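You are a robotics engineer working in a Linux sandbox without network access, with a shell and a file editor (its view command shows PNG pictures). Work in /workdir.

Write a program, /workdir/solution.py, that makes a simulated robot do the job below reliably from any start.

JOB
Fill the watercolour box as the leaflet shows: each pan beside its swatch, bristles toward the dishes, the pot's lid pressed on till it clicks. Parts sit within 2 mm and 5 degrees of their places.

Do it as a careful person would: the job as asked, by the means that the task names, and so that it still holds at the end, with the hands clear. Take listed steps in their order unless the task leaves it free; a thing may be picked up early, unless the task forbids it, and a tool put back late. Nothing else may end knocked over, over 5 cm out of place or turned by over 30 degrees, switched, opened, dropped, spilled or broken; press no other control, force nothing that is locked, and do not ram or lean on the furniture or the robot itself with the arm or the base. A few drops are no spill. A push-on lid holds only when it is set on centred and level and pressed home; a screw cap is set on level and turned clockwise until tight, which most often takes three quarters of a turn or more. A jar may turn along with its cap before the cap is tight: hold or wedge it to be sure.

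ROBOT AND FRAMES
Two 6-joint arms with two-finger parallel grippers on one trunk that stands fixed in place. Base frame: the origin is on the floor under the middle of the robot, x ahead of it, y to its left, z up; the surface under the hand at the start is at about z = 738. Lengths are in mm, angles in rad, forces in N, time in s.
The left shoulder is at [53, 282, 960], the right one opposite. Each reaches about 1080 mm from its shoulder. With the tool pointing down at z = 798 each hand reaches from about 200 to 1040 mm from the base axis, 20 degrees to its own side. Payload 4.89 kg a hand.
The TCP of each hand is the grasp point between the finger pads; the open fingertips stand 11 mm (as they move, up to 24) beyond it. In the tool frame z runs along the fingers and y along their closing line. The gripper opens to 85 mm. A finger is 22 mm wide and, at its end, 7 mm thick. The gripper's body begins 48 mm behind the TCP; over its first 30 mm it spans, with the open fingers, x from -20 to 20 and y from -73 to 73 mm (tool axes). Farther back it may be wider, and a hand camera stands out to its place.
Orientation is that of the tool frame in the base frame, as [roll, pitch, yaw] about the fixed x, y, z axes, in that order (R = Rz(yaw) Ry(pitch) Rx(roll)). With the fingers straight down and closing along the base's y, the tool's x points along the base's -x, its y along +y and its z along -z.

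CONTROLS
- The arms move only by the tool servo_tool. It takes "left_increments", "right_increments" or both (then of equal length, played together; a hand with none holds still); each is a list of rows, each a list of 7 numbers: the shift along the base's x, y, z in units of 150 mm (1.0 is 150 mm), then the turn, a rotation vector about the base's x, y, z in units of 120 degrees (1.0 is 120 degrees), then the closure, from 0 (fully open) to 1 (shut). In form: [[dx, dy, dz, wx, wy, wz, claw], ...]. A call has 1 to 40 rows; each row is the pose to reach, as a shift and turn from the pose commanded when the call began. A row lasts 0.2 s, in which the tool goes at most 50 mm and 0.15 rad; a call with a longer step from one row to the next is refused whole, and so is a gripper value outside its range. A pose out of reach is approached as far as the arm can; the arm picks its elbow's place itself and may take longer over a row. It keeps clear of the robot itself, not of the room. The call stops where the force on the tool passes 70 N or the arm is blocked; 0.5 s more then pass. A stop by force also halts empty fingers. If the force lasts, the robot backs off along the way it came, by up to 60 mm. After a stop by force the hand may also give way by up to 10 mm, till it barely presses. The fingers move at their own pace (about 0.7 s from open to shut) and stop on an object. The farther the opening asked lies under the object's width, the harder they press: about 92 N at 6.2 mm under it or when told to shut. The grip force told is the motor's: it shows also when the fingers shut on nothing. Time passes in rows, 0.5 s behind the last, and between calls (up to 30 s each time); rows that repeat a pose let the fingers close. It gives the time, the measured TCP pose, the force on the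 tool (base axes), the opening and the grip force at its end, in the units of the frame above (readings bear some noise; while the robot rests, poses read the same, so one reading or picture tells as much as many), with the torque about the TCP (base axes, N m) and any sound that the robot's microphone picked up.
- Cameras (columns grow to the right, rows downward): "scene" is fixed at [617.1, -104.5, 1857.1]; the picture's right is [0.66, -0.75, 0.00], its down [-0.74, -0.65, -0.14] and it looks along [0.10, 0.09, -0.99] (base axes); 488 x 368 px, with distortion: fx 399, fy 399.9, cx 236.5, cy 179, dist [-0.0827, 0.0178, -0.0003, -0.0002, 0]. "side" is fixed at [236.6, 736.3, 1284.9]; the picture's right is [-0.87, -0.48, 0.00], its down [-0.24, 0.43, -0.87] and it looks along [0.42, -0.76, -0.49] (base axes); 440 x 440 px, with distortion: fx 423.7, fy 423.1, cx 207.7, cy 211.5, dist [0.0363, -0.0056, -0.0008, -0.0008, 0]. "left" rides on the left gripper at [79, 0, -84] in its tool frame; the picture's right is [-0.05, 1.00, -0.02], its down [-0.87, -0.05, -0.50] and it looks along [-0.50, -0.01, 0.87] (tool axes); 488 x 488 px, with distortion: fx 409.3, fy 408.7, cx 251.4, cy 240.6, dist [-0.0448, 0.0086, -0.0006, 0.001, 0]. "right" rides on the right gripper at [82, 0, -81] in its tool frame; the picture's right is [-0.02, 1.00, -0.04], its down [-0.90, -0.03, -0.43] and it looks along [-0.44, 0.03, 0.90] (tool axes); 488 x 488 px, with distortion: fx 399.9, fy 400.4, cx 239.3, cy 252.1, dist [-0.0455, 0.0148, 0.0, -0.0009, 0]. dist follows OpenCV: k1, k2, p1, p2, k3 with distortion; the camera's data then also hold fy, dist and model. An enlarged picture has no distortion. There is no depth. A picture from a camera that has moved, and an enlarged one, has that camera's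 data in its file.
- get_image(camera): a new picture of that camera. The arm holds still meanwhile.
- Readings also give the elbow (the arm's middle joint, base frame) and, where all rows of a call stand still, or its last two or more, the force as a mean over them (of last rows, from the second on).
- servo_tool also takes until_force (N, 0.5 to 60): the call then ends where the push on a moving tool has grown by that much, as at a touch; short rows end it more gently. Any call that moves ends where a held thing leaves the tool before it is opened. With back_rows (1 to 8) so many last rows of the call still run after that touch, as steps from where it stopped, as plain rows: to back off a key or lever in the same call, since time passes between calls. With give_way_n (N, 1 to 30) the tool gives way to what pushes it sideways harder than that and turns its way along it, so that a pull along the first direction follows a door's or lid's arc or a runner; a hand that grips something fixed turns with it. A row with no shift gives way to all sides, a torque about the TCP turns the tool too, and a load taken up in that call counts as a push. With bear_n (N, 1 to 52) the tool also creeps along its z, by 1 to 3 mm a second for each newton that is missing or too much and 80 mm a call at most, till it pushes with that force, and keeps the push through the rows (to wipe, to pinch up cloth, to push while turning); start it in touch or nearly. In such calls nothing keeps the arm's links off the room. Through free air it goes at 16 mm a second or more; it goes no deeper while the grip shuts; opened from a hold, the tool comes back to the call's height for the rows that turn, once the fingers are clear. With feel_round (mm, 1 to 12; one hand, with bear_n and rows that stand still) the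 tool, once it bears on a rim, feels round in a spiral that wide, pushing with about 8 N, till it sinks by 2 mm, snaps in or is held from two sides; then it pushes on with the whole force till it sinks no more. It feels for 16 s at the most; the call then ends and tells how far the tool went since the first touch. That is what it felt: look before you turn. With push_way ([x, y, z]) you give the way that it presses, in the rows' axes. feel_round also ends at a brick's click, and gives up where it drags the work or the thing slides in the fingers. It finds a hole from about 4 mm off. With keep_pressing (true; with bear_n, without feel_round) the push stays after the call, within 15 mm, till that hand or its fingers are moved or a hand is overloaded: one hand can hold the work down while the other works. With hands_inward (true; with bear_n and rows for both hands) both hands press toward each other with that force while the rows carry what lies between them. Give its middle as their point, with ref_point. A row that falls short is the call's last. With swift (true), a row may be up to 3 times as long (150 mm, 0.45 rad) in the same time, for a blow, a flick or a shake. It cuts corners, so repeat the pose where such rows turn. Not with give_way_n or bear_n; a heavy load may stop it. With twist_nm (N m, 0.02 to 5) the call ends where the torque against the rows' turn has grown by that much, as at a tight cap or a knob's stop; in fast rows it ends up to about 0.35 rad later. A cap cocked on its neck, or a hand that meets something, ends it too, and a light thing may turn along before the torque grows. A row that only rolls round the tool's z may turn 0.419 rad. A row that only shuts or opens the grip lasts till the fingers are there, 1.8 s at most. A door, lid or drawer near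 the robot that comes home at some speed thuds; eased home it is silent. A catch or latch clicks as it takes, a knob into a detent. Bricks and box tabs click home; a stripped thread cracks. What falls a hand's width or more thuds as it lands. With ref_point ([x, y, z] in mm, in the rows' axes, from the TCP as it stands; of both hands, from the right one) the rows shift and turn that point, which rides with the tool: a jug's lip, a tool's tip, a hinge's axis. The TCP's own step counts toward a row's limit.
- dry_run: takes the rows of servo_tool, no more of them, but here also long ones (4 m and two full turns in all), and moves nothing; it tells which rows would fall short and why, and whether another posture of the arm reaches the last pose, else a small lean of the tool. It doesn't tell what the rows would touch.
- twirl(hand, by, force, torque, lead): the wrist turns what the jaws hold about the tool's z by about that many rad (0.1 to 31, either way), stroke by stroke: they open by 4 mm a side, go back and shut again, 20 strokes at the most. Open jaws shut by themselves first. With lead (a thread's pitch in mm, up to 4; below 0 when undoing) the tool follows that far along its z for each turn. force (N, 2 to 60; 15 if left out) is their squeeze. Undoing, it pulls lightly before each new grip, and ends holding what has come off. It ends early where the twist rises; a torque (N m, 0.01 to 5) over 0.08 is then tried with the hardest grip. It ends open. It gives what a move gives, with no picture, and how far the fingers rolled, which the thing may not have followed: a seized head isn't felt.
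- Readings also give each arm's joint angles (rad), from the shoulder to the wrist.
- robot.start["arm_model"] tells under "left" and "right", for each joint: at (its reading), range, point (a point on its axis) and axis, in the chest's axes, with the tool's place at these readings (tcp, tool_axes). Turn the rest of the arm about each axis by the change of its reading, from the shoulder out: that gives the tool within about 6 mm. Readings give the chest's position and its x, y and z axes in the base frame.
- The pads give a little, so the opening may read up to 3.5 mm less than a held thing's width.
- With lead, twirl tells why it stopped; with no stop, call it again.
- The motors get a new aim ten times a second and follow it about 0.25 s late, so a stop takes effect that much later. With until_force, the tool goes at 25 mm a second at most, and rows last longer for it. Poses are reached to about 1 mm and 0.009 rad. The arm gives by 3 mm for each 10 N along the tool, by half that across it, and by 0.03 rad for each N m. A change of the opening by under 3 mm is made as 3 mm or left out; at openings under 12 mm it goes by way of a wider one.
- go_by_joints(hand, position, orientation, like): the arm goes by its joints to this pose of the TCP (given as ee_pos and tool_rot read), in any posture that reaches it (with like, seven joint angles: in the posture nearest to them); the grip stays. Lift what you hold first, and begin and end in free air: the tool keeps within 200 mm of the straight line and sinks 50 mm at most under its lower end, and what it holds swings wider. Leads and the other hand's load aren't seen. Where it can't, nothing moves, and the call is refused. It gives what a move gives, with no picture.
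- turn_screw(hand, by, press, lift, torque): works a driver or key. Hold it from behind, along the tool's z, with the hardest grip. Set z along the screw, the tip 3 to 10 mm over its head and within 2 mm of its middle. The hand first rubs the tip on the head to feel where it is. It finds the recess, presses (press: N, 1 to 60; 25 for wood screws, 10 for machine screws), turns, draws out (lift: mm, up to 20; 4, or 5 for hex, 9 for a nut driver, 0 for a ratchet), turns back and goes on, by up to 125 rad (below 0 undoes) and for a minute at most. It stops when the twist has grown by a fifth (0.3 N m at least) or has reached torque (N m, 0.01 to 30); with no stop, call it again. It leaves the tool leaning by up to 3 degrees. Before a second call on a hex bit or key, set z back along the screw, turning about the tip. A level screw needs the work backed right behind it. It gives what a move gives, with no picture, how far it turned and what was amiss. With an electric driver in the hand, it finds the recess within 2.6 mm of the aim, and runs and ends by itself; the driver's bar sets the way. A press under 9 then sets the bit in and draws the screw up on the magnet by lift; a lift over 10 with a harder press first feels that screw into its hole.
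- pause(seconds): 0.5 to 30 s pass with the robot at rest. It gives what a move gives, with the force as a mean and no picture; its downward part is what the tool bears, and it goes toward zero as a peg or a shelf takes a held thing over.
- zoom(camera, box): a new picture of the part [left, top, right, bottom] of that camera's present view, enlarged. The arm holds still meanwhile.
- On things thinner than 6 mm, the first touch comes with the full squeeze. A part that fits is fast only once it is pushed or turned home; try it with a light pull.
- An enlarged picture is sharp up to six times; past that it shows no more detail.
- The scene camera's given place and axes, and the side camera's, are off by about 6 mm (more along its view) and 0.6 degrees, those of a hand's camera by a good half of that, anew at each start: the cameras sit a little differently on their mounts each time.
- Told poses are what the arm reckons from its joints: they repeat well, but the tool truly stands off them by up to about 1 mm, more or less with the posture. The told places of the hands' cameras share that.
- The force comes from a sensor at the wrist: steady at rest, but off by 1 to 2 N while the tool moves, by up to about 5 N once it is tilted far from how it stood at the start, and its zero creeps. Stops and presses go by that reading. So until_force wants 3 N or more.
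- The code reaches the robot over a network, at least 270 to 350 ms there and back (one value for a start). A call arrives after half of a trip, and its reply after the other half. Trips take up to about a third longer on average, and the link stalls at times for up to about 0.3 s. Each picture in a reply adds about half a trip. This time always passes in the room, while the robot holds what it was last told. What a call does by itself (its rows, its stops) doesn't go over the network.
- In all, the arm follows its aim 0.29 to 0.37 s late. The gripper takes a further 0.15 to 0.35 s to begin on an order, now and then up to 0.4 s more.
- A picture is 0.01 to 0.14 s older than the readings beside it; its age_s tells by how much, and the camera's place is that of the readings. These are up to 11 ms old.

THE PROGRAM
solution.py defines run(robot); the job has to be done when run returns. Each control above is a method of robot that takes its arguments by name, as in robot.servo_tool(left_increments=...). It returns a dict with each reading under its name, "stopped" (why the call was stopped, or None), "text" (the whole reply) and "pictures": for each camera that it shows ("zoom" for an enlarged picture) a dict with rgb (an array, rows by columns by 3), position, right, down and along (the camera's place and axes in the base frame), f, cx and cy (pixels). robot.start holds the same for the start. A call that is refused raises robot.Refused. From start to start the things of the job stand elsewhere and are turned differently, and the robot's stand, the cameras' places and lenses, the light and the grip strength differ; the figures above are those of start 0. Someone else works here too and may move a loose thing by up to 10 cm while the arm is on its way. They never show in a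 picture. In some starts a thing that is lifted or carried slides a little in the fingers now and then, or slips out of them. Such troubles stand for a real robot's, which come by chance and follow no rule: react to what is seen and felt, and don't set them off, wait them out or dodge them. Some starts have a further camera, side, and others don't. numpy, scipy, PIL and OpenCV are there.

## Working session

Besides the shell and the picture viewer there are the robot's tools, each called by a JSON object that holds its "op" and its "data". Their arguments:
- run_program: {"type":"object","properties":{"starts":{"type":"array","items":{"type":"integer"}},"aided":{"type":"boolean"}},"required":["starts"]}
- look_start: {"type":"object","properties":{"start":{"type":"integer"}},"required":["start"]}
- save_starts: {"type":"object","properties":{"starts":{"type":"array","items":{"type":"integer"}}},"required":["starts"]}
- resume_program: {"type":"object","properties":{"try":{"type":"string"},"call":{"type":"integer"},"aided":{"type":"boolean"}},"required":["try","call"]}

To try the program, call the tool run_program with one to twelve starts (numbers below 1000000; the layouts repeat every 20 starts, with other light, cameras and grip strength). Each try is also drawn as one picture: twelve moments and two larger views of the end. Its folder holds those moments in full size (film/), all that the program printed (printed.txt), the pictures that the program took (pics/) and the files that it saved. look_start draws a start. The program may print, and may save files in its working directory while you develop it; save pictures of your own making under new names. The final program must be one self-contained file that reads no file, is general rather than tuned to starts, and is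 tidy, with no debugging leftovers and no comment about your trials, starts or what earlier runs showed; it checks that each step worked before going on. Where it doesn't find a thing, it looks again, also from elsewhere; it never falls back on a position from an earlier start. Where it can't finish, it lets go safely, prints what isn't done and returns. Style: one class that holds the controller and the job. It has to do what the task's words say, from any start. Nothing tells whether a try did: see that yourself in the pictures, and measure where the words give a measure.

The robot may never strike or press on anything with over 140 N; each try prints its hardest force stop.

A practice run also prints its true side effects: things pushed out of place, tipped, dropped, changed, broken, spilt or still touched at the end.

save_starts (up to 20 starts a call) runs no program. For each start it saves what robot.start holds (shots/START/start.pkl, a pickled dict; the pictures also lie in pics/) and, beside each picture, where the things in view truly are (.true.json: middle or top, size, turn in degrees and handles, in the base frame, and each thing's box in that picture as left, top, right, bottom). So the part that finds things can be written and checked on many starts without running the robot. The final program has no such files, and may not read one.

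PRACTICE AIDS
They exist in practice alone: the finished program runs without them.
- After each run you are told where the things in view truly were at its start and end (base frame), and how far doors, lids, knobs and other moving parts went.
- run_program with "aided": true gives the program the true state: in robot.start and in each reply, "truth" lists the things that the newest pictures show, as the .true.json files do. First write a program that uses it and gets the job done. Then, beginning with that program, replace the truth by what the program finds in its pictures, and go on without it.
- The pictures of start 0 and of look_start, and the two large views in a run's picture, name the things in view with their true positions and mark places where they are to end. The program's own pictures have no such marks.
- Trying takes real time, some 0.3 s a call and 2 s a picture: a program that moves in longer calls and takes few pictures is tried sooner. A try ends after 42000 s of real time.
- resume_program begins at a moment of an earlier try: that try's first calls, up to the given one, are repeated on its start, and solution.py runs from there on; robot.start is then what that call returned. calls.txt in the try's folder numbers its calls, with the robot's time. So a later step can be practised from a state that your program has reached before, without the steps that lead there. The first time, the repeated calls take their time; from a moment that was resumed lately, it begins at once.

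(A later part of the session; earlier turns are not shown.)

```bash
cd /workdir && sed -n 930,1320p solution.py
```

```text
        x, y, _ = apply(inv(self.box), pose[:3, 3]) / self.scale
        return BOX_SPAN[0][0] < x < BOX_SPAN[1][0] and BOX_SPAN[0][1] < y < BOX_SPAN[1][1]

    def corners(self, kind, pose, margin=0.0):
        return apply(pose, np.array(list(product((-1, 1), repeat=3))) * (self.half(kind) + margin))

    def alike(self, kind, pose, other, tolerance):
        """Whether a part takes up the same space in two poses."""
        one, two = (np.c_[at[:3, :3] * HALF[kind] @ at[:3, :3].T, at[:3, 3]]
                    for at in (pose, other))
        return norm(one - two) < tolerance

    def doubles(self, part, others):
        """Whether a part's middle lies within another one of its kind."""
        bounds = self.half(part.kind) + 1.5
        return any((np.abs(apply(inv(other.pose), part.pose[:3, 3])) < bounds).all()
                   for other in others if other is not part and other.kind == part.kind)

    def doubted(self, part):
        """Whether a part doubles another, or close looks have kept failing to find it there."""
        return (self.doubles(part, self.parts)
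                or sum(self.alike(part.kind, part.pose, pose, 3) for pose in self.decoys) > 1)

    def views_on(self, pose, views):
        """The nearest few views that show a place."""
        point = pose[None, :3, 3]
        seeing = [view for view in views if self.shows(view, point, [self.leaflet()])[0]]
        return sorted(seeing, key=lambda view: norm(view.pose[:3, 3] - point))[:5]

    def paint(self, pose, views, solids):
        """The colour of a pan's paint as a share of its rim's white, or None if out of sight."""
        inner = np.array(list(product((-9, -3, 3, 9), (-4, 0, 4), [8])))
        rim = np.vstack(self.rectangle((0, 0, 7.5), 14.9, 9.4, 2))
        rims = [rim[:, :3] + np.cross(rim[:, 3:6], [0, 0, 0.4 * out]) for out in range(-2, 3)]
        inner, rims = apply(pose, inner * self.scale), apply(pose, np.multiply(rims, self.scale))
        shares = []
        for view in views:
            colour, seen = self.colour(view, inner, solids), self.shows(view, rims[2], solids)
            facing = unit(view.pose[:3, 3] - pose[:3, 3]) @ pose[:3, 2] > 0.2
            if facing and colour is not None and seen.sum() > 8:
                band = self.sample(view.rgb, self.project(view, rims[:, seen]))
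                white = band[band.min(2).argmax(0), np.arange(seen.sum())]
                shares.append(colour / (np.median(white, axis=0) + 1))
        return np.median(shares, axis=0) if shares else None

    def tinted(self, kind, pose, views, solids=()):
        """The share of a small part's upper face or rim that is white, or blue for the lid."""
        if kind in LONG:
            return 1.0
        up, arc = upward(pose), np.linspace(0, 2 * np.pi, 32, endpoint=False)[:, None]
        ring = np.cos(arc) * np.roll(up, 1) + np.sin(arc) * np.roll(up, 2)
        if kind == "pan":
            ring /= np.abs(ring).max(1, keepdims=True)
        points = apply(pose, (ring * (0.95 if up[2] > 0 else 0.55) + 0.95 * up) * self.half(kind))
        shares = []
        for view in views:
            pixels = np.int32(self.project(view, points[self.shows(view, points, solids)]) + 0.5)
            shares += list(view.tints[pixels[:, 1], pixels[:, 0], int(kind == "lid")])
        return np.mean(shares) if shares else 0.0

    @staticmethod
    def leeway(kind, wide):
        """How far a part may be from a guess, along and about its own axes."""
        lever = np.hypot(np.roll(HALF[kind], 1), np.roll(HALF[kind], 2))
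        if wide:
            return [3, 3, 3, *np.minimum(0.25, 7 / lever)]
        return [2, 2, 1.6, *np.minimum([0.025, 0.025, 0.07], 2.6 / lever)]

    def measure(self, kind, guess, views, solids):
        """Refine a part's pose; try it turned over too, and a rail shifted by a cell."""
        def refined(pose):
            result = self.fit(kind, pose, views, CLOSE, solids=solids)
            if kind == "pan":
                result.paint = self.paint(result.pose, views, solids)
            elif kind != "rail":
                result.pose = unspun(result.pose, 1 if kind == "brush" else 2)
            return result

        found = refined(guess)
        if kind == "pan":
            # On its side, a pan's shaded bottom is as dark as paint, so the edges count too.
            weight = 0 if upward(found.pose)[2] else 3
            return max(found, refined(found.pose @ OVER), key=lambda pan: weight * pan.support
                       - (0.85 if pan.paint is None else pan.paint.min()))
        butt = (2 * HALF["brush"][1] - HANDLE_LENGTH) * self.scale
        by_cells = [shift(0, way * PITCH * self.scale, 0) for way in (1, 1, -1, -1)]
        changes = {"brush": [shift(0, butt, 0) @ turn(0, 0, np.pi)], "rail": [OVER] + by_cells}
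        for change in changes.get(kind, [OVER]):
            other = refined(found.pose @ change)
            if all((other.support - luck) * other.count > (found.support - luck) * found.count + 8
                   for luck in ((0.35,) if kind == "brush" else (0.12, 0.5))):
                found = other
        return found

    def sightings(self, kind, views):
        """Where a part of this kind may be, the likeliest first: (pose, the eye that saw it)."""
        _, mat, top = self.levels()
        lyings, hits, distinct = [np.eye(4), turn(np.pi / 2, 0, 0), turn(0, np.pi / 2, 0)], [], []
        for view, lying in product(views, lyings[:{"pan": 3, "pot": 2}.get(kind, 1)]):
            box_in_sight = self.shows(view, self.edges("box", self.box, view.pose[:3, 3])[0]).any()
            for level in (mat - 5, top + 9)[:1 + box_in_sight]:
                resting = shift(0, 0, level - self.lowest(self.body(kind, lying))) @ lying
                spotted = (self.spot_brushes(level + 12, view) if kind == "brush"
                           else self.spot(kind, resting, view, 2.5 if kind == "rail" else 1.25))
                hits += [(score * self.tinted(kind, pose, [view]), pose, view.pose[:3, 3])
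                         for score, pose in spotted[:80] if self.in_box(pose) == (level > top)]
        for score, pose, eye in sorted(hits, key=lambda hit: -hit[0])[:600]:
            if score > 0.15 and not any(self.alike(kind, pose, other, 6) for other, _ in distinct):
                distinct.append((pose, eye))
        return distinct

    def restings(self, kind, pose, eye, wide):
        """The poses along a line of sight in which a part could lie; if wide, tilted ones too."""
        solids, (table, _, top), up = self.obstacles(), self.levels(), upward(pose)
        crest, step = apply(pose, up * self.half(kind)), (2 if wide else 1) * self.scale * 10 / 3
        ray = (crest - eye) / (crest[2] - eye[2])
        for one, two in product((0, 1.4, -1.4) if wide else (0,), repeat=2):
            tilt = (one * np.roll(up, 1) + two * np.roll(up, 2)) * self.leeway(kind, wide)[3:]
            lying = shift(*crest) @ turn(*pose[:3, :3] @ tilt) @ shift(*-crest) @ pose
            for level in np.arange(table, top + 45, step):
                guess = shift(*ray * (level - self.lowest(self.body(kind, lying)))) @ lying
                sunk, raised = 7 * self.in_box(guess), 9 * (kind == "brush")
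                if -sunk - step / 2 < self.gap(self.body(kind, guess), solids) < raised + step / 2:
                    yield guess

    def locate(self, kind, guesses, views, wide, solids):
        """The best fit of a part from these guesses; a wide search goes on from there."""
        spread = self.leeway(kind, wide)
        for _ in range(3 if wide else 1):
            best = strongest(self.fit(kind, guess, views, spread, guess[:3, :3], solids)
                             for guess in guesses)
            guesses = [best.pose] * 3
        return self.measure(kind, best.pose, views, solids) if best.support > 0.3 else best

    def candidates(self, kind, sightings, views, wide):
        """Parts measured at the best sightings that nothing known accounts for, while any lack."""
        lacking = self.missing(kind)
        tries, found = 25 + 2 * lacking, []
        for pose, eye in sightings:
            if not tries or not self.missing(kind):
                return
            known = self.parts if wide else self.parts + found
            on_mat = [solid for part in known if not self.in_box(part.pose)
                      for solid in self.body(part.kind, part.pose)]
            if self.hidden(eye, pose[None, :3, 3], on_mat)[0] or any(
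                    self.alike(kind, pose, part.pose, 4) for part in known):
                continue
            near, solids = self.views_on(pose, views), self.things()
            guesses = list(self.restings(kind, pose, eye, wide))
            if guesses and len(near) > 1:
                tries -= 1
                part = self.locate(kind, guesses, near, wide, solids)
                if (part.support > 0.4 and part.evidence > 30
                        and self.tinted(kind, part.pose, near, solids) > 0.75):
                    lacking -= not self.doubles(part, self.parts + found)
                    tries = tries if lacking > 0 else min(tries, 5)
                    found.append(part)
                    yield part

    def admit(self, part):
        """List a part if one of its kind is missing and there is room for it."""
        sunk = shift(0, 0, (12 if part.kind in ROUND else 5) * self.in_box(part.pose))
        middle = [(pose, np.minimum(half, 50)) for pose, half in self.body(part.kind, part.pose)]
        free = self.gap(middle, self.obstacles(), sunk) > -4.5
        if free and self.missing(part.kind) and not self.doubted(part):
            self.parts.append(part)

    def discover(self, views):
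        """List the missing parts that the views show: plain cases first, then the best others."""
        sightings = {kind: self.sightings(kind, views) for kind in COUNT if self.missing(kind)}
        unsure = []
        for wide, kind in product((False, True), sightings):
            for part in self.candidates(kind, sightings[kind], views, wide):
                if part.support > 0.62:
                    self.admit(part)
                else:
                    unsure.append(part)
        for part in sorted(unsure, key=lambda result: -result.evidence):
            self.admit(part)

    def find_stand(self, views):
        """Look for the stand under the brushes, so that the fingers can keep clear of it."""
        fits = []
        for part in self.parts:
            for x, yaw in product((BRUSH_X, -BRUSH_X), (0, np.pi)) if part.kind == "brush" else ():
                guess = levelled(part.pose) @ shift(x * self.scale, 0, 0) @ turn(0, 0, yaw)
                guess[2, 3] = self.levels()[1]
                fits.append(self.fit("stand", guess, self.views_on(guess, views),
                                     [3, 6, 0.5, 0, 0, 0.05], solids=self.things()))
        if fits and strongest(fits).support > 0.25:
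            self.stand = [block(strongest(fits).pose, *span, self.scale) for span in REST_SPANS]

    def sweep(self, stagger=0):
        """Overlapping pictures of the table round the box."""
        views = []
        for hand in sorted(SIDE, key=lambda name: name != self.hand):
            for column, y in enumerate((60, 200, 320, 440)):
                rows = (-280, -170, -60, 50, 160)[:4 if column == 0 else 5]
                for x in rows[::1 if column % 2 else -1]:
                    point = apply(self.mat, [x - stagger, (y + stagger) * SIDE[hand] - 40, -18])
                    views += self.look(hand, point, 290, lean=-6 * DEG)
        return views

    def handy(self, point):
        """The hand that is best placed for a point; the one at work is preferred."""
        return min(SIDE, key=lambda hand: max(780, norm(self.outward(hand, point)))
                   - 0.3 * SIDE[hand] * point[1] + 130 * (hand != self.hand))

    def search(self, part):
        """Strike a lost part from the list and look for it round its last place."""
        self.strike(part)
        point = np.r_[part.pose[:2, 3], self.levels()[1]]
        hand, views = self.handy(point), []
        for x, y in ((0, 0), (-70, -70), (-70, 70), (60, 70), (60, -70)):
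            views += self.look(hand, point + [x, y, 0], 290, lean=-12 * DEG)
        self.take_stock(views)

    def recognise(self, part, views, enough):
        """Measure a part anew if enough of its edges are found; returns the share that was."""
        solids = self.things(but=part)
        found = self.locate(part.kind, [part.pose], views, False, solids)
        if found.support < 0.6:
            rough = self.locate(part.kind, [part.pose], views, True, solids)
            found = rough if rough.support > found.support + 0.08 else found
        if found.support > enough:
            part.pose, part.paint = found.pose, found.paint
        return found.support

    def inspect(self, part):
        """Measure a part from close by; returns whether it is still about where it was."""
        point, long = part.pose[:3, 3], part.kind in LONG
        hand, views = self.handy(point), []
        for angles in ((0, 0, 20), (0, 0, -20), (0, 28, 0),
                       (60, 0, -10), (-60, 0, 10), (0, -15, 0)):
            views += self.look(hand, point, 240 if long else 175, *np.multiply(angles, DEG),
                               self.corners(part.kind, part.pose, 12) if long else None)
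            if len(views) < 2 + long:
                continue
            if self.in_box(part.pose):
                self.track_box(views)
            enough = 0.58 if len(views) == 2 else 0.45
            support = self.recognise(part, views, enough)
            if not 0.3 < support <= enough:
                return support > enough
        return False

    # ------------------------------------------------------------------ planning

    def grips(self, part, target):
        """Ways to hold a part that suit how it lies and how it is to end: (cost, pose, width).

        The pose is the tool's in the part's frame. A part that is to be rolled by a quarter
        turn is held slantwise, so that the fingertips stay above both of its resting faces."""
        half, up, next_up = self.half(part.kind), upward(part.pose), upward(target)
        rolled = up @ next_up < 0.5
        spun = part.kind in ROUND and up[2] != 0 and not rolled
        for yaw in np.arange(0, 360, 15 if spun else 90) * DEG:
            closing = turn(*up * yaw)[:3, :3] @ np.roll(up, 1)
            width = 2 * (half[0] if spun else np.abs(closing) @ half)
            if width > 60 or abs(closing @ next_up) > 0.1:
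                continue
            along = next_up if rolled else np.cross(up, closing) * np.sign(closing.sum() + 0.01)
            if rolled:
                choices = [(abs(slant - 45) / 20, slant, 1.8, 0) for slant in (45, 36, 54, 28, 62)]
            else:
                heights = GRIP_HEIGHTS[part.kind] if up[2] > 0 else (4, 9, 13)
                choices = [(abs(slant) / 5 + 5 * i + 0.3 * j, slant, height * self.scale, offset)
                           for slant in (0, 12, -12, 24, -24) for i, height in enumerate(heights)
                           for j, offset in enumerate(GRIP_OFFSETS.get(part.kind, [0]))]
            for cost, slant, height, offset in choices:
                ahead = -np.cos(slant * DEG) * up - np.sin(slant * DEG) * along
                side = np.cross(closing, ahead)
                tip = sum((height - np.abs(way) @ half + PAD_HALF_WIDTH * abs(side @ way)) * way
                          for way in ([up, next_up] if rolled else [up]))
                pose = shift(*(tip + offset * self.scale * along - self.fingertip(width) * ahead))
                pose[:3, :3] = np.transpose([side, closing, ahead])
                yield cost, pose, width

    def room(self, hand, pose, width, solids):
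        """The clearance that the open fingers can have round a part, and the opening for it."""
        best = (-np.inf, width)
        for margin in (4.5, 3, 2, 1.2):
            if best[0] >= margin:
                break
            gripper = self.gripper(hand, width + 2 * margin) + self.fingers(width)[:2]
            gap = self.gap(gripper, solids, pose)
            if gap > 0:
                gap = self.gap(gripper, solids, shift(0, 0, 3.5) @ pose)
            best = max(best, (min(gap, margin), width + 2 * margin))
        return best

    def strain(self, hand, pose):
        """How awkward a pose is for an arm: far out, or with the camera turned outward."""
        out = self.outward(hand, pose[:3, 3] - 250 * pose[:3, 2])
        return 1 + unit(out) @ pose[:3, 0] + max(0, norm(out) - 860) / 40

    def staleness(self, pose):
        """How often a grip has been tried at this spot; the very same pose counts for more."""
        steps = [inv(tried) @ pose for tried in self.tried_grips
                 if norm(tried[:3, 3] - pose[:3, 3]) < 30]
        return sum(3 + 1.5 * (step[0, 0] > 0.99) for step in steps
                   if abs(step[1, 1]) > 0.95 and norm(apply(step, TIP) - TIP) < 10)

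    def access(self, hand, pose, width, solids, leans=(0,)):
        """How the hand can get to a pose, leaning outward if it has to, or None."""
        out, tip = self.outward(hand, pose[:3, 3]), apply(pose, [0, 0, self.fingertip(width)])
        for lean in np.multiply(leans, DEG):
            tipped = shift(*tip) @ turn(*np.cross(unit(out), [0, 0, lean])) @ shift(*-tip)
            leaning = shift(0, 0, 6 * lean) @ tipped @ pose
            if self.strain(hand, leaning) < 5 and self.posture(hand, leaning) is not None:
                room, opening = self.room(hand, leaning, width, solids)
                if room > -0.3 and all(self.posture(hand, near, 0.1) is not None
                                       for near in (shift(0, 0, 40) @ leaning, leaning @ HOVER)):
                    return SimpleNamespace(pose=leaning, opening=opening,
                                           cost=40 * lean + max(0, 3 - room) ** 2)
        return None

    def plan(self, part, targets):
        """The easiest way to take a part to one of the targets, or None."""
        solids, tried, options = self.obstacles(but=part), {}, []

        def access(option, pose, leans):
            key = (option.hand, len(leans), *pose[:3].round(2).ravel())
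            if key not in tried:
                tried[key] = self.access(option.hand, pose, option.width, solids, leans)
            return tried[key]

        for (cost, grip, width), hand in product(self.grips(part, targets[0]), SIDE):
            take = part.pose @ grip
            cost += (hand != self.hand) + self.strain(hand, take) + self.staleness(take)
            options += [SimpleNamespace(part=part, hand=hand, grip=grip, width=width, target=target,
                                        cost=cost + self.strain(hand, target @ grip))
                        for target in targets]
        best = None
        for option in sorted(options, key=lambda option: option.cost):
            if best and option.cost >= best.cost:
                break
            option.take = access(option, part.pose @ option.grip, (0, 3, 6, 10))
            leave = option.take and access(option, option.target @ option.grip, (0,))
            if leave:
                option.cost += option.take.cost + leave.cost
                best = option if not best or option.cost < best.cost else best
        return best

    def stagings(self, part, lying):
        """Poses at free places on the mat, between the arms, in which to set a part down."""
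        solids = self.things(but=part)
        low, high = np.multiply(MAT_SPAN, self.scale)
        spots = apply(self.mat, list(product(np.arange(low[0] + 30, high[0] - 30, 15),
                                             np.arange(low[1] + 30, high[1] - 30, 15), [high[2]])))
        spots[:, 2] -= self.lowest(self.body(part.kind, lying))
        reach = np.maximum(*(norm(self.outward(hand, spots), axis=1) for hand in SIDE))
        poses, taken = [], []
        for spot in spots[reach.argsort()]:
            if len(taken) < 4 and all(norm(spot - other) > 70 for other in taken):
                turned = [placed(self.mat @ turn(0, 0, yaw * DEG) @ lying, spot)
                          for yaw in range(0, 360, 30)]
                free = [pose for pose in turned
                        if self.gap(self.body(part.kind, pose), solids) > 17]
                poses, taken = poses + free, taken + [spot] * bool(free)
        return poses

    def detour(self, part):
        """A plan that rolls a tipped part toward upright or sets a part down for the other hand."""
        up = upward(part.pose)
        ways = [up] if up[2] > 0 else [np.eye(3)[2], up] if up[2] == 0 else [
            *(way * np.eye(3)[np.argmin(HALF[part.kind][:2])] for way in (1, -1)), up]
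        for way in ways:
            targets = [pose for pose in self.stagings(part, facing_up(way)) if way is not up
                       or norm(between(pose, part.pose) * [1, 1, 1, 60, 60, 60]) > 40]
            plan = targets and self.plan(part, targets)
            if plan:
                return plan
        return None

    def way_round(self, part):
        """A detour for a part, or else for a loose one beside it that may keep the fingers off."""
        def apart(other):
            return self.gap(self.body(part.kind, part.pose), self.body(other.kind, other.pose))

        for other in sorted(self.loose(), key=apart):
            plan = apart(other) < 14 and self.detour(other)
            if plan:
                return plan
        return None

    # ------------------------------------------------------------------ handling

    def pick(self, plan):
        """Take a part, after a last look that it is still there."""
        hand, part, take = plan.hand, plan.part, inv(plan.part.pose) @ plan.take.pose
```

```bash
cd /workdir && sed -n 1320,1640p solution.py
```

```text
        hand, part, take = plan.hand, plan.part, inv(plan.part.pose) @ plan.take.pose
        self.tried_grips.append(part.pose @ plan.grip)
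        self.make_room(hand)
        self.opening[hand] = plan.take.opening
        self.travel(hand, part.pose @ take @ HOVER)
        view = self.snap(hand, self.corners("rail", part.pose) if part.kind == "rail" else None)
        found = self.fit(part.kind, part.pose, [view], [1.5, 1.5, 0.2, 0.004, 0.004, 0.03],
                         solids=self.things(but=part))
        if found.support < 0.4:
            self.decoys.append(part.pose)
            raise RuntimeError(f"the {part.kind} is no longer where it was")
        part.pose = found.pose
        if self.move(hand, part.pose @ take, 3.5, until_force=7):
            raise RuntimeError(f"the fingers met something on their way to the {part.kind}")
        self.settle(hand, part.pose @ take, [TIP])
        width = self.jaws(hand, plan.width - SQUEEZE)
        if not self.gripping(hand) or width > plan.width + 1.5:
            raise RuntimeError(f"the fingers did not close on the {part.kind}")
        pose = inv(self.tool(hand)) @ part.pose
        squared = turn(*np.cross(pose[:3, :3] @ plan.grip[:3, 1], [0, 1, 0])) @ pose
        centred = placed(squared, pose[:3, 3] * [1, 0, 1])
        self.held = SimpleNamespace(hand=hand, part=part, width=plan.width, pose=centred)
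        self.move(hand, shift(0, 0, 24) @ self.tool(hand), 7)

    def check_load(self, view):
        """Measure how the part sits between the fingers."""
        hand, kind = self.held.hand, self.held.part.kind
        tool = view.pose @ inv(self.mount[hand] @ self.mount_error[hand])
        firm, slid = (
            self.fit(kind, tool @ self.held.pose, [view], spread, tool[:3, :3], self.things())
            for spread in ([0.6, 0.3, 0.25, 0.005, 0.02, 0.005], [4, 0.3, 3, 0.005, 0.2, 0.005]))
        found = slid if slid.support > firm.support + 0.15 else firm
        if found.support < 0.4:
            raise RuntimeError(f"the {kind} cannot be made out in the fingers")
        self.held.pose = inv(tool) @ found.pose

    def release(self):
        """Open as far as there is room, and draw the fingers up."""
        hand, part, width = self.held.hand, self.held.part, self.held.width
        part.pose = self.tool(hand) @ self.held.pose
        _, opening = self.room(hand, shift(0, 0, 2) @ self.tool(hand), width, self.obstacles())
        self.held = None
        self.jaws(hand, opening)
        self.move(hand, shift(0, 0, 30) @ self.tool(hand), 5)

    def tip_in(self, target, sink):
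        """Dip a corner of a rail into its pocket, slide it to the walls and lay the rail level."""
        half = self.half("rail")
        foot = placed(self.box, apply(target, [0, 0, -half[2]]))
        for slide, height, dip in ((1.8, 5, 1.7), (1.8, 0.3, 1.7), (-0.6, 0.3, 1.7), (-0.9, -3, 0)):
            tipped = shift(slide, slide, sink + height) @ turn(dip / half[1], -dip / half[0], 0)
            self.move(self.held.hand, foot @ tipped @ inv(foot) @ target @ inv(self.held.pose), 1.2,
                      until_force=8)

    def lower(self, target, sink):
        """Lower the held part toward a target till it bears; returns how much too high it is."""
        hand, kind, goal = self.held.hand, self.held.part.kind, target @ inv(self.held.pose)
        above = shift(0, 0, sink + 2.5) @ goal
        if self.room(hand, shift(0, 0, 2.5) @ goal, self.held.width, self.obstacles())[0] < -0.5:
            raise RuntimeError(f"the {kind} sits badly in the fingers")
        if kind == "rail" and sink:
            self.tip_in(target, sink)
        elif not self.move(hand, above, 3, until_force=7):
            self.settle(hand, above, self.corners(kind, self.held.pose))
        self.move(hand, shift(0, 0, -4.5) @ goal, 1.2, until_force=8)
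        if kind == "lid":
            self.listen()
        return self.tool(hand)[2, 3] - goal[2, 3]

    def put(self, target, sink):
        """Set the held part down at a target, sunk by so much into the box or else on the mat."""
        hand, kind, in_box = self.held.hand, self.held.part.kind, inv(self.box) @ target
        self.travel(hand, shift(0, 0, sink + 10) @ target @ inv(self.held.pose))
        for offset in ((0, 0), (0, 0), (0.8, 0), (-0.8, 0), (0, 0.8), (0, -0.8)):
            view = self.snap(hand)
            self.check_load(view)
            if sink:
                view.fingers += self.load(hand, self.tool(hand))
                self.track_box([view])
            height = self.lower(shift(*offset, 0) @ self.box @ in_box, sink)
            if height < (1.3 if sink and kind in ("rail", "dish", "pot") else 3):
                return self.release()
            self.move(hand, shift(0, 0, max(4, sink + 9 - height)) @ self.tool(hand), 6)
        raise RuntimeError(f"the {kind} does not go in")

    def poise(self, point, yaw=0.0):
        """Bring the nearer hand's fingertips close over a point; returns the hand and its pose."""
        pose = shift(*point) @ turn(0, 0, yaw) @ DOWN @ shift(0, 0, -8 - self.fingertip(15))
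        hand = min(SIDE, key=lambda name: norm(self.outward(name, point)))
        way = self.access(hand, pose, 6, self.obstacles(), (0, 3, 6))
        if not way:
            raise RuntimeError("the fingertips cannot get to the part")
        self.make_room(hand)
        self.opening[hand] = way.opening
        self.travel(hand, way.pose)
        return hand, way.pose

    def drag(self, part):
        """Draw a part sideways away from the box, with the fingertips on top of it."""
        yaw = np.arctan(np.tan(heading(unspun(part.pose, 1))))
        away = turn(0, 0, yaw)[:3, 0]
        away *= np.sign(away @ (part.pose - self.box)[:3, 3])
        top = apply(part.pose, upward(part.pose) * self.half(part.kind))
        hand, over = self.poise(top + 6 * away, yaw)
        if not self.move(hand, shift(0, 0, -16) @ over, 1.25, until_force=4):
            raise RuntimeError(f"the fingertips missed the {part.kind}")
        self.move(hand, shift(*16 * away) @ self.tool(hand), 0.7, bear_n=4)
        self.move(hand, shift(0, 0, 30) @ self.tool(hand), 5)

    def press_lid(self, lid):
        """Press the lid home with the fingertips, ever harder; returns whether it clicked."""
        hand, over = self.poise(apply(lid.pose, self.half("lid") * [0, 0, 1]))
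        for force in (20, 35, 48, 60):
            if not self.clicked:
                self.move(hand, shift(0, 0, -48) @ over, 1.25, until_force=force)
                self.listen()
        self.move(hand, over, 3)
        return self.clicked

    def recover(self):
        """After a failed step: get the hand empty and clear of the work."""
        hand = self.hand
        if self.held and not self.gripping(hand):
            part = self.held.part
            part.pose, self.held = self.tool(hand) @ self.held.pose, None
            self.move(hand, shift(0, 0, 30) @ self.tool(hand), 6)
            self.search(part)
        elif self.held:
            self.set_aside()
        elif self.lowest(self.gripper(hand), self.tool(hand)) < TABLE_GUESS + 70:
            if self.gripping(hand):
                self.jaws(hand, self.reading[hand + "_width"] + 5)
            self.move(hand, shift(0, 0, 30) @ self.tool(hand), 6)

    def set_aside(self):
        """Set the held part down on a free place if there is a way to one, else where it is."""
        hand, part = self.held.hand, self.held.part
        self.move(hand, shift(0, 0, 20) @ self.tool(hand), 6)
        now = self.tool(hand) @ self.held.pose
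        for target in sorted(self.stagings(part, facing_up(upward(now))),
                             key=lambda pose: norm(between(now, pose)[3:])):
            goal = target @ inv(self.held.pose)
            if self.access(hand, shift(0, 0, 4) @ goal, self.held.width, self.obstacles()):
                self.travel(hand, shift(0, 0, 25) @ goal)
                break
        drop = self.lowest(self.load(hand, self.tool(hand))) - self.levels()[0] + 5
        self.move(hand, shift(0, 0, -drop) @ self.tool(hand), 1.5, until_force=5)
        self.release()

    # ------------------------------------------------------------------ the job

    def offset(self, part, seat):
        """How far a part's middle is from its place in a seat, in the box's axes."""
        return apply(inv(self.box), part.pose[:3, 3]) - seat.place

    def targets(self, seat):
        """The poses in which a part fills a seat, allowing for the play of its rail or pot."""
        base = seat.base and seat.base.part
        play = self.offset(base, seat.base) * [0.5, 0.5, 0] if base else 0
        step = 15 if seat.kind in ROUND else 360 if seat.kind == "brush" else 180
        return [self.box @ shift(*(seat.place + play)) @ turn(0, 0, yaw * DEG)
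                for yaw in range(0, 360, step)]

    def seated(self, part, seat, tilt=3 * DEG):
        """Whether the part's measured pose is that of the seat, with no end standing proud."""
        offset, yaw = self.offset(part, seat), heading(inv(self.box) @ part.pose)
        proud = offset[2] + np.abs(part.pose[2, :2]) @ self.half(part.kind)[:2]
        level = part.pose[2, 2] > np.cos(tilt) and -4 < proud < 2.7
        if seat.kind == "brush":
            return level and norm(offset[:2]) < 1.4 and abs(yaw) < 4 * DEG
        square = seat.kind in ROUND or abs(np.sin(yaw)) < 4 * DEG
        return level and square and norm(offset[:2]) < 1.8

    def unfilled(self):
        return [seat for seat in self.seats.values() if seat.part is None]

    def loose(self):
        used = [id(seat.part) for seat in self.seats.values()]
        return [part for part in self.parts if id(part) not in used]

    @staticmethod
    def match(seats, parts):
        """The pans among the parts, under the names of the cells whose swatches suit them best."""
        cells = [seat for seat in seats if seat.kind == "pan"]
        pans = [part for part in parts if part.kind == "pan"]
        costs = np.minimum(0.27, [[0.2 if pan.paint is None else norm(pan.paint - cell.colour)
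                                   for pan in pans] for cell in cells])
        return {cells[i].name: pans[j] for i, j in zip(*linear_sum_assignment(costs ** 2))}

    def choose(self, seat):
        """The loose part that belongs in a seat, or None if it has not been found."""
        if seat.kind == "pan":
            return self.match(self.unfilled(), self.loose()).get(seat.name)
        twins = [twin for twin in self.unfilled() if twin.kind == seat.kind and twin is not seat]
        spare = [part for part in self.loose()
                 if part.kind == seat.kind and not any(self.seated(part, twin) for twin in twins)]
        return min(spare, default=None, key=lambda part: norm(self.offset(part, seat)))

    def deliver(self, part, seat):
        """Put a part in its seat; without a seat or a way to it, get it to a better place."""
        direct = seat and upward(part.pose)[2] > 0 and self.plan(part, self.targets(seat))
        plan = direct or self.way_round(part)
        if plan:
            self.pick(plan)
            self.put(plan.target, SINK[part.kind] * self.scale if direct else 0)
        else:
            self.drag(part)

    def strays(self, seat):
        """The parts, but for the one that a seat wants, that lie in the box out of their place."""
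        chosen = [(self.choose(other), other) for other in self.unfilled()]
        kept = [id(part) for part, home in chosen
                if part and (home is seat or self.seated(part, home))]
        return [part for part in self.loose() if self.in_box(part.pose) and id(part) not in kept]

    def advance(self, seat):
        """Do the next thing that a seat needs."""
        part = max(self.strays(seat), default=self.choose(seat), key=lambda stray: stray.pose[2, 3])
        if part is None:
            self.take_stock(self.sweep(self.random.uniform(-40, 40)))
            self.decoys.clear()
        elif not self.inspect(part) or self.doubted(part):
            self.decoys.append(part.pose)
            self.search(part)
        elif any(stray is part for stray in self.strays(seat)):
            self.deliver(part, None)
        elif self.choose(seat) is part:
            if not self.seated(part, seat):
                self.deliver(part, seat)
            elif seat.kind != "lid" or self.clicked:
                seat.part = part
            elif not self.press_lid(part):
                self.deliver(part, seat)

    def take_stock(self, views):
        """Go through the views: reopen upset seats, strike lost parts and find missing ones."""
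        self.track_box(views)
        seats = {id(seat.part): seat for seat in self.seats.values()}
        for part in self.parts:
            near, seat = self.views_on(part.pose, views), seats.get(id(part))
            if len(near) < 3 or (seat and seat.kind in ("rail", "pot")):
                continue
            known, support = part.pose, self.recognise(part, near, 0.45)
            if seat and support > 0.4 and self.seated(part, seat, 8 * DEG):
                part.pose = known
            elif seat:
                print(f"{seat.name}: to be looked at again")
                seat.part = None
            elif support < 0.33:
                self.strike(part)
        self.discover(views)

    def review(self):
        """Look the full box over and reopen each seat whose part is not right."""
        hand, views = self.handy(self.box[:3, 3]), []
        for y, sway in product((-120, -40, 40), (-20, 20)):
            views += self.look(hand, apply(self.box, [0, y, 10]), 220, 0, -12 * DEG, sway * DEG)
        self.take_stock(views)
        for name, pan in self.match(self.seats.values(), self.parts).items():
            if self.seats[name].part is not pan:
                self.seats[name].part = None

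    def prepare(self):
        self.withdraw()
        self.lay_out(self.calibrate())
        views = self.sweep()
        self.discover(views)
        self.find_stand(views)

    def withdraw(self):
        self.recover()
        for hand in sorted(SIDE, key=lambda name: name != self.hand):
            self.park(hand)

    def attempt(self, name, step, tries=1):
        """Take a step, recovering after each failure; returns whether it got through."""
        for _ in range(tries):
            for action in (step, self.recover, self.recover, self.recover):
                try:
                    action()
                except (RuntimeError, ValueError, self.robot.Refused) as trouble:
                    print(f"{name}: {trouble}")
                    continue
                if action is step:
                    return True
                break
        return False

    def fill(self):
        """Work at the first empty seat till none is left; False if one uses up its turns."""
        while self.unfilled():
            seat = self.unfilled()[0]
            seat.turns += 1
            if seat.turns > 30:
                return False
            self.attempt(seat.name, partial(self.advance, seat))
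        return True

    def run(self):
        going, reviewed = self.attempt("survey", self.prepare, 5), None
        while going and self.fill() and reviewed != len(self.tried_grips):
            going, reviewed = self.attempt("review", self.review, 5), len(self.tried_grips)
        undone = [seat.name for seat in self.unfilled()] if self.seats else ["the whole box"]
        if not self.attempt("withdrawal", self.withdraw, 5):
            undone.append("clearing the hands")
        print("Not done: " + ", ".join(undone) if undone else "The box is filled.")


def run(robot):
    BoxFiller(robot).run()
```

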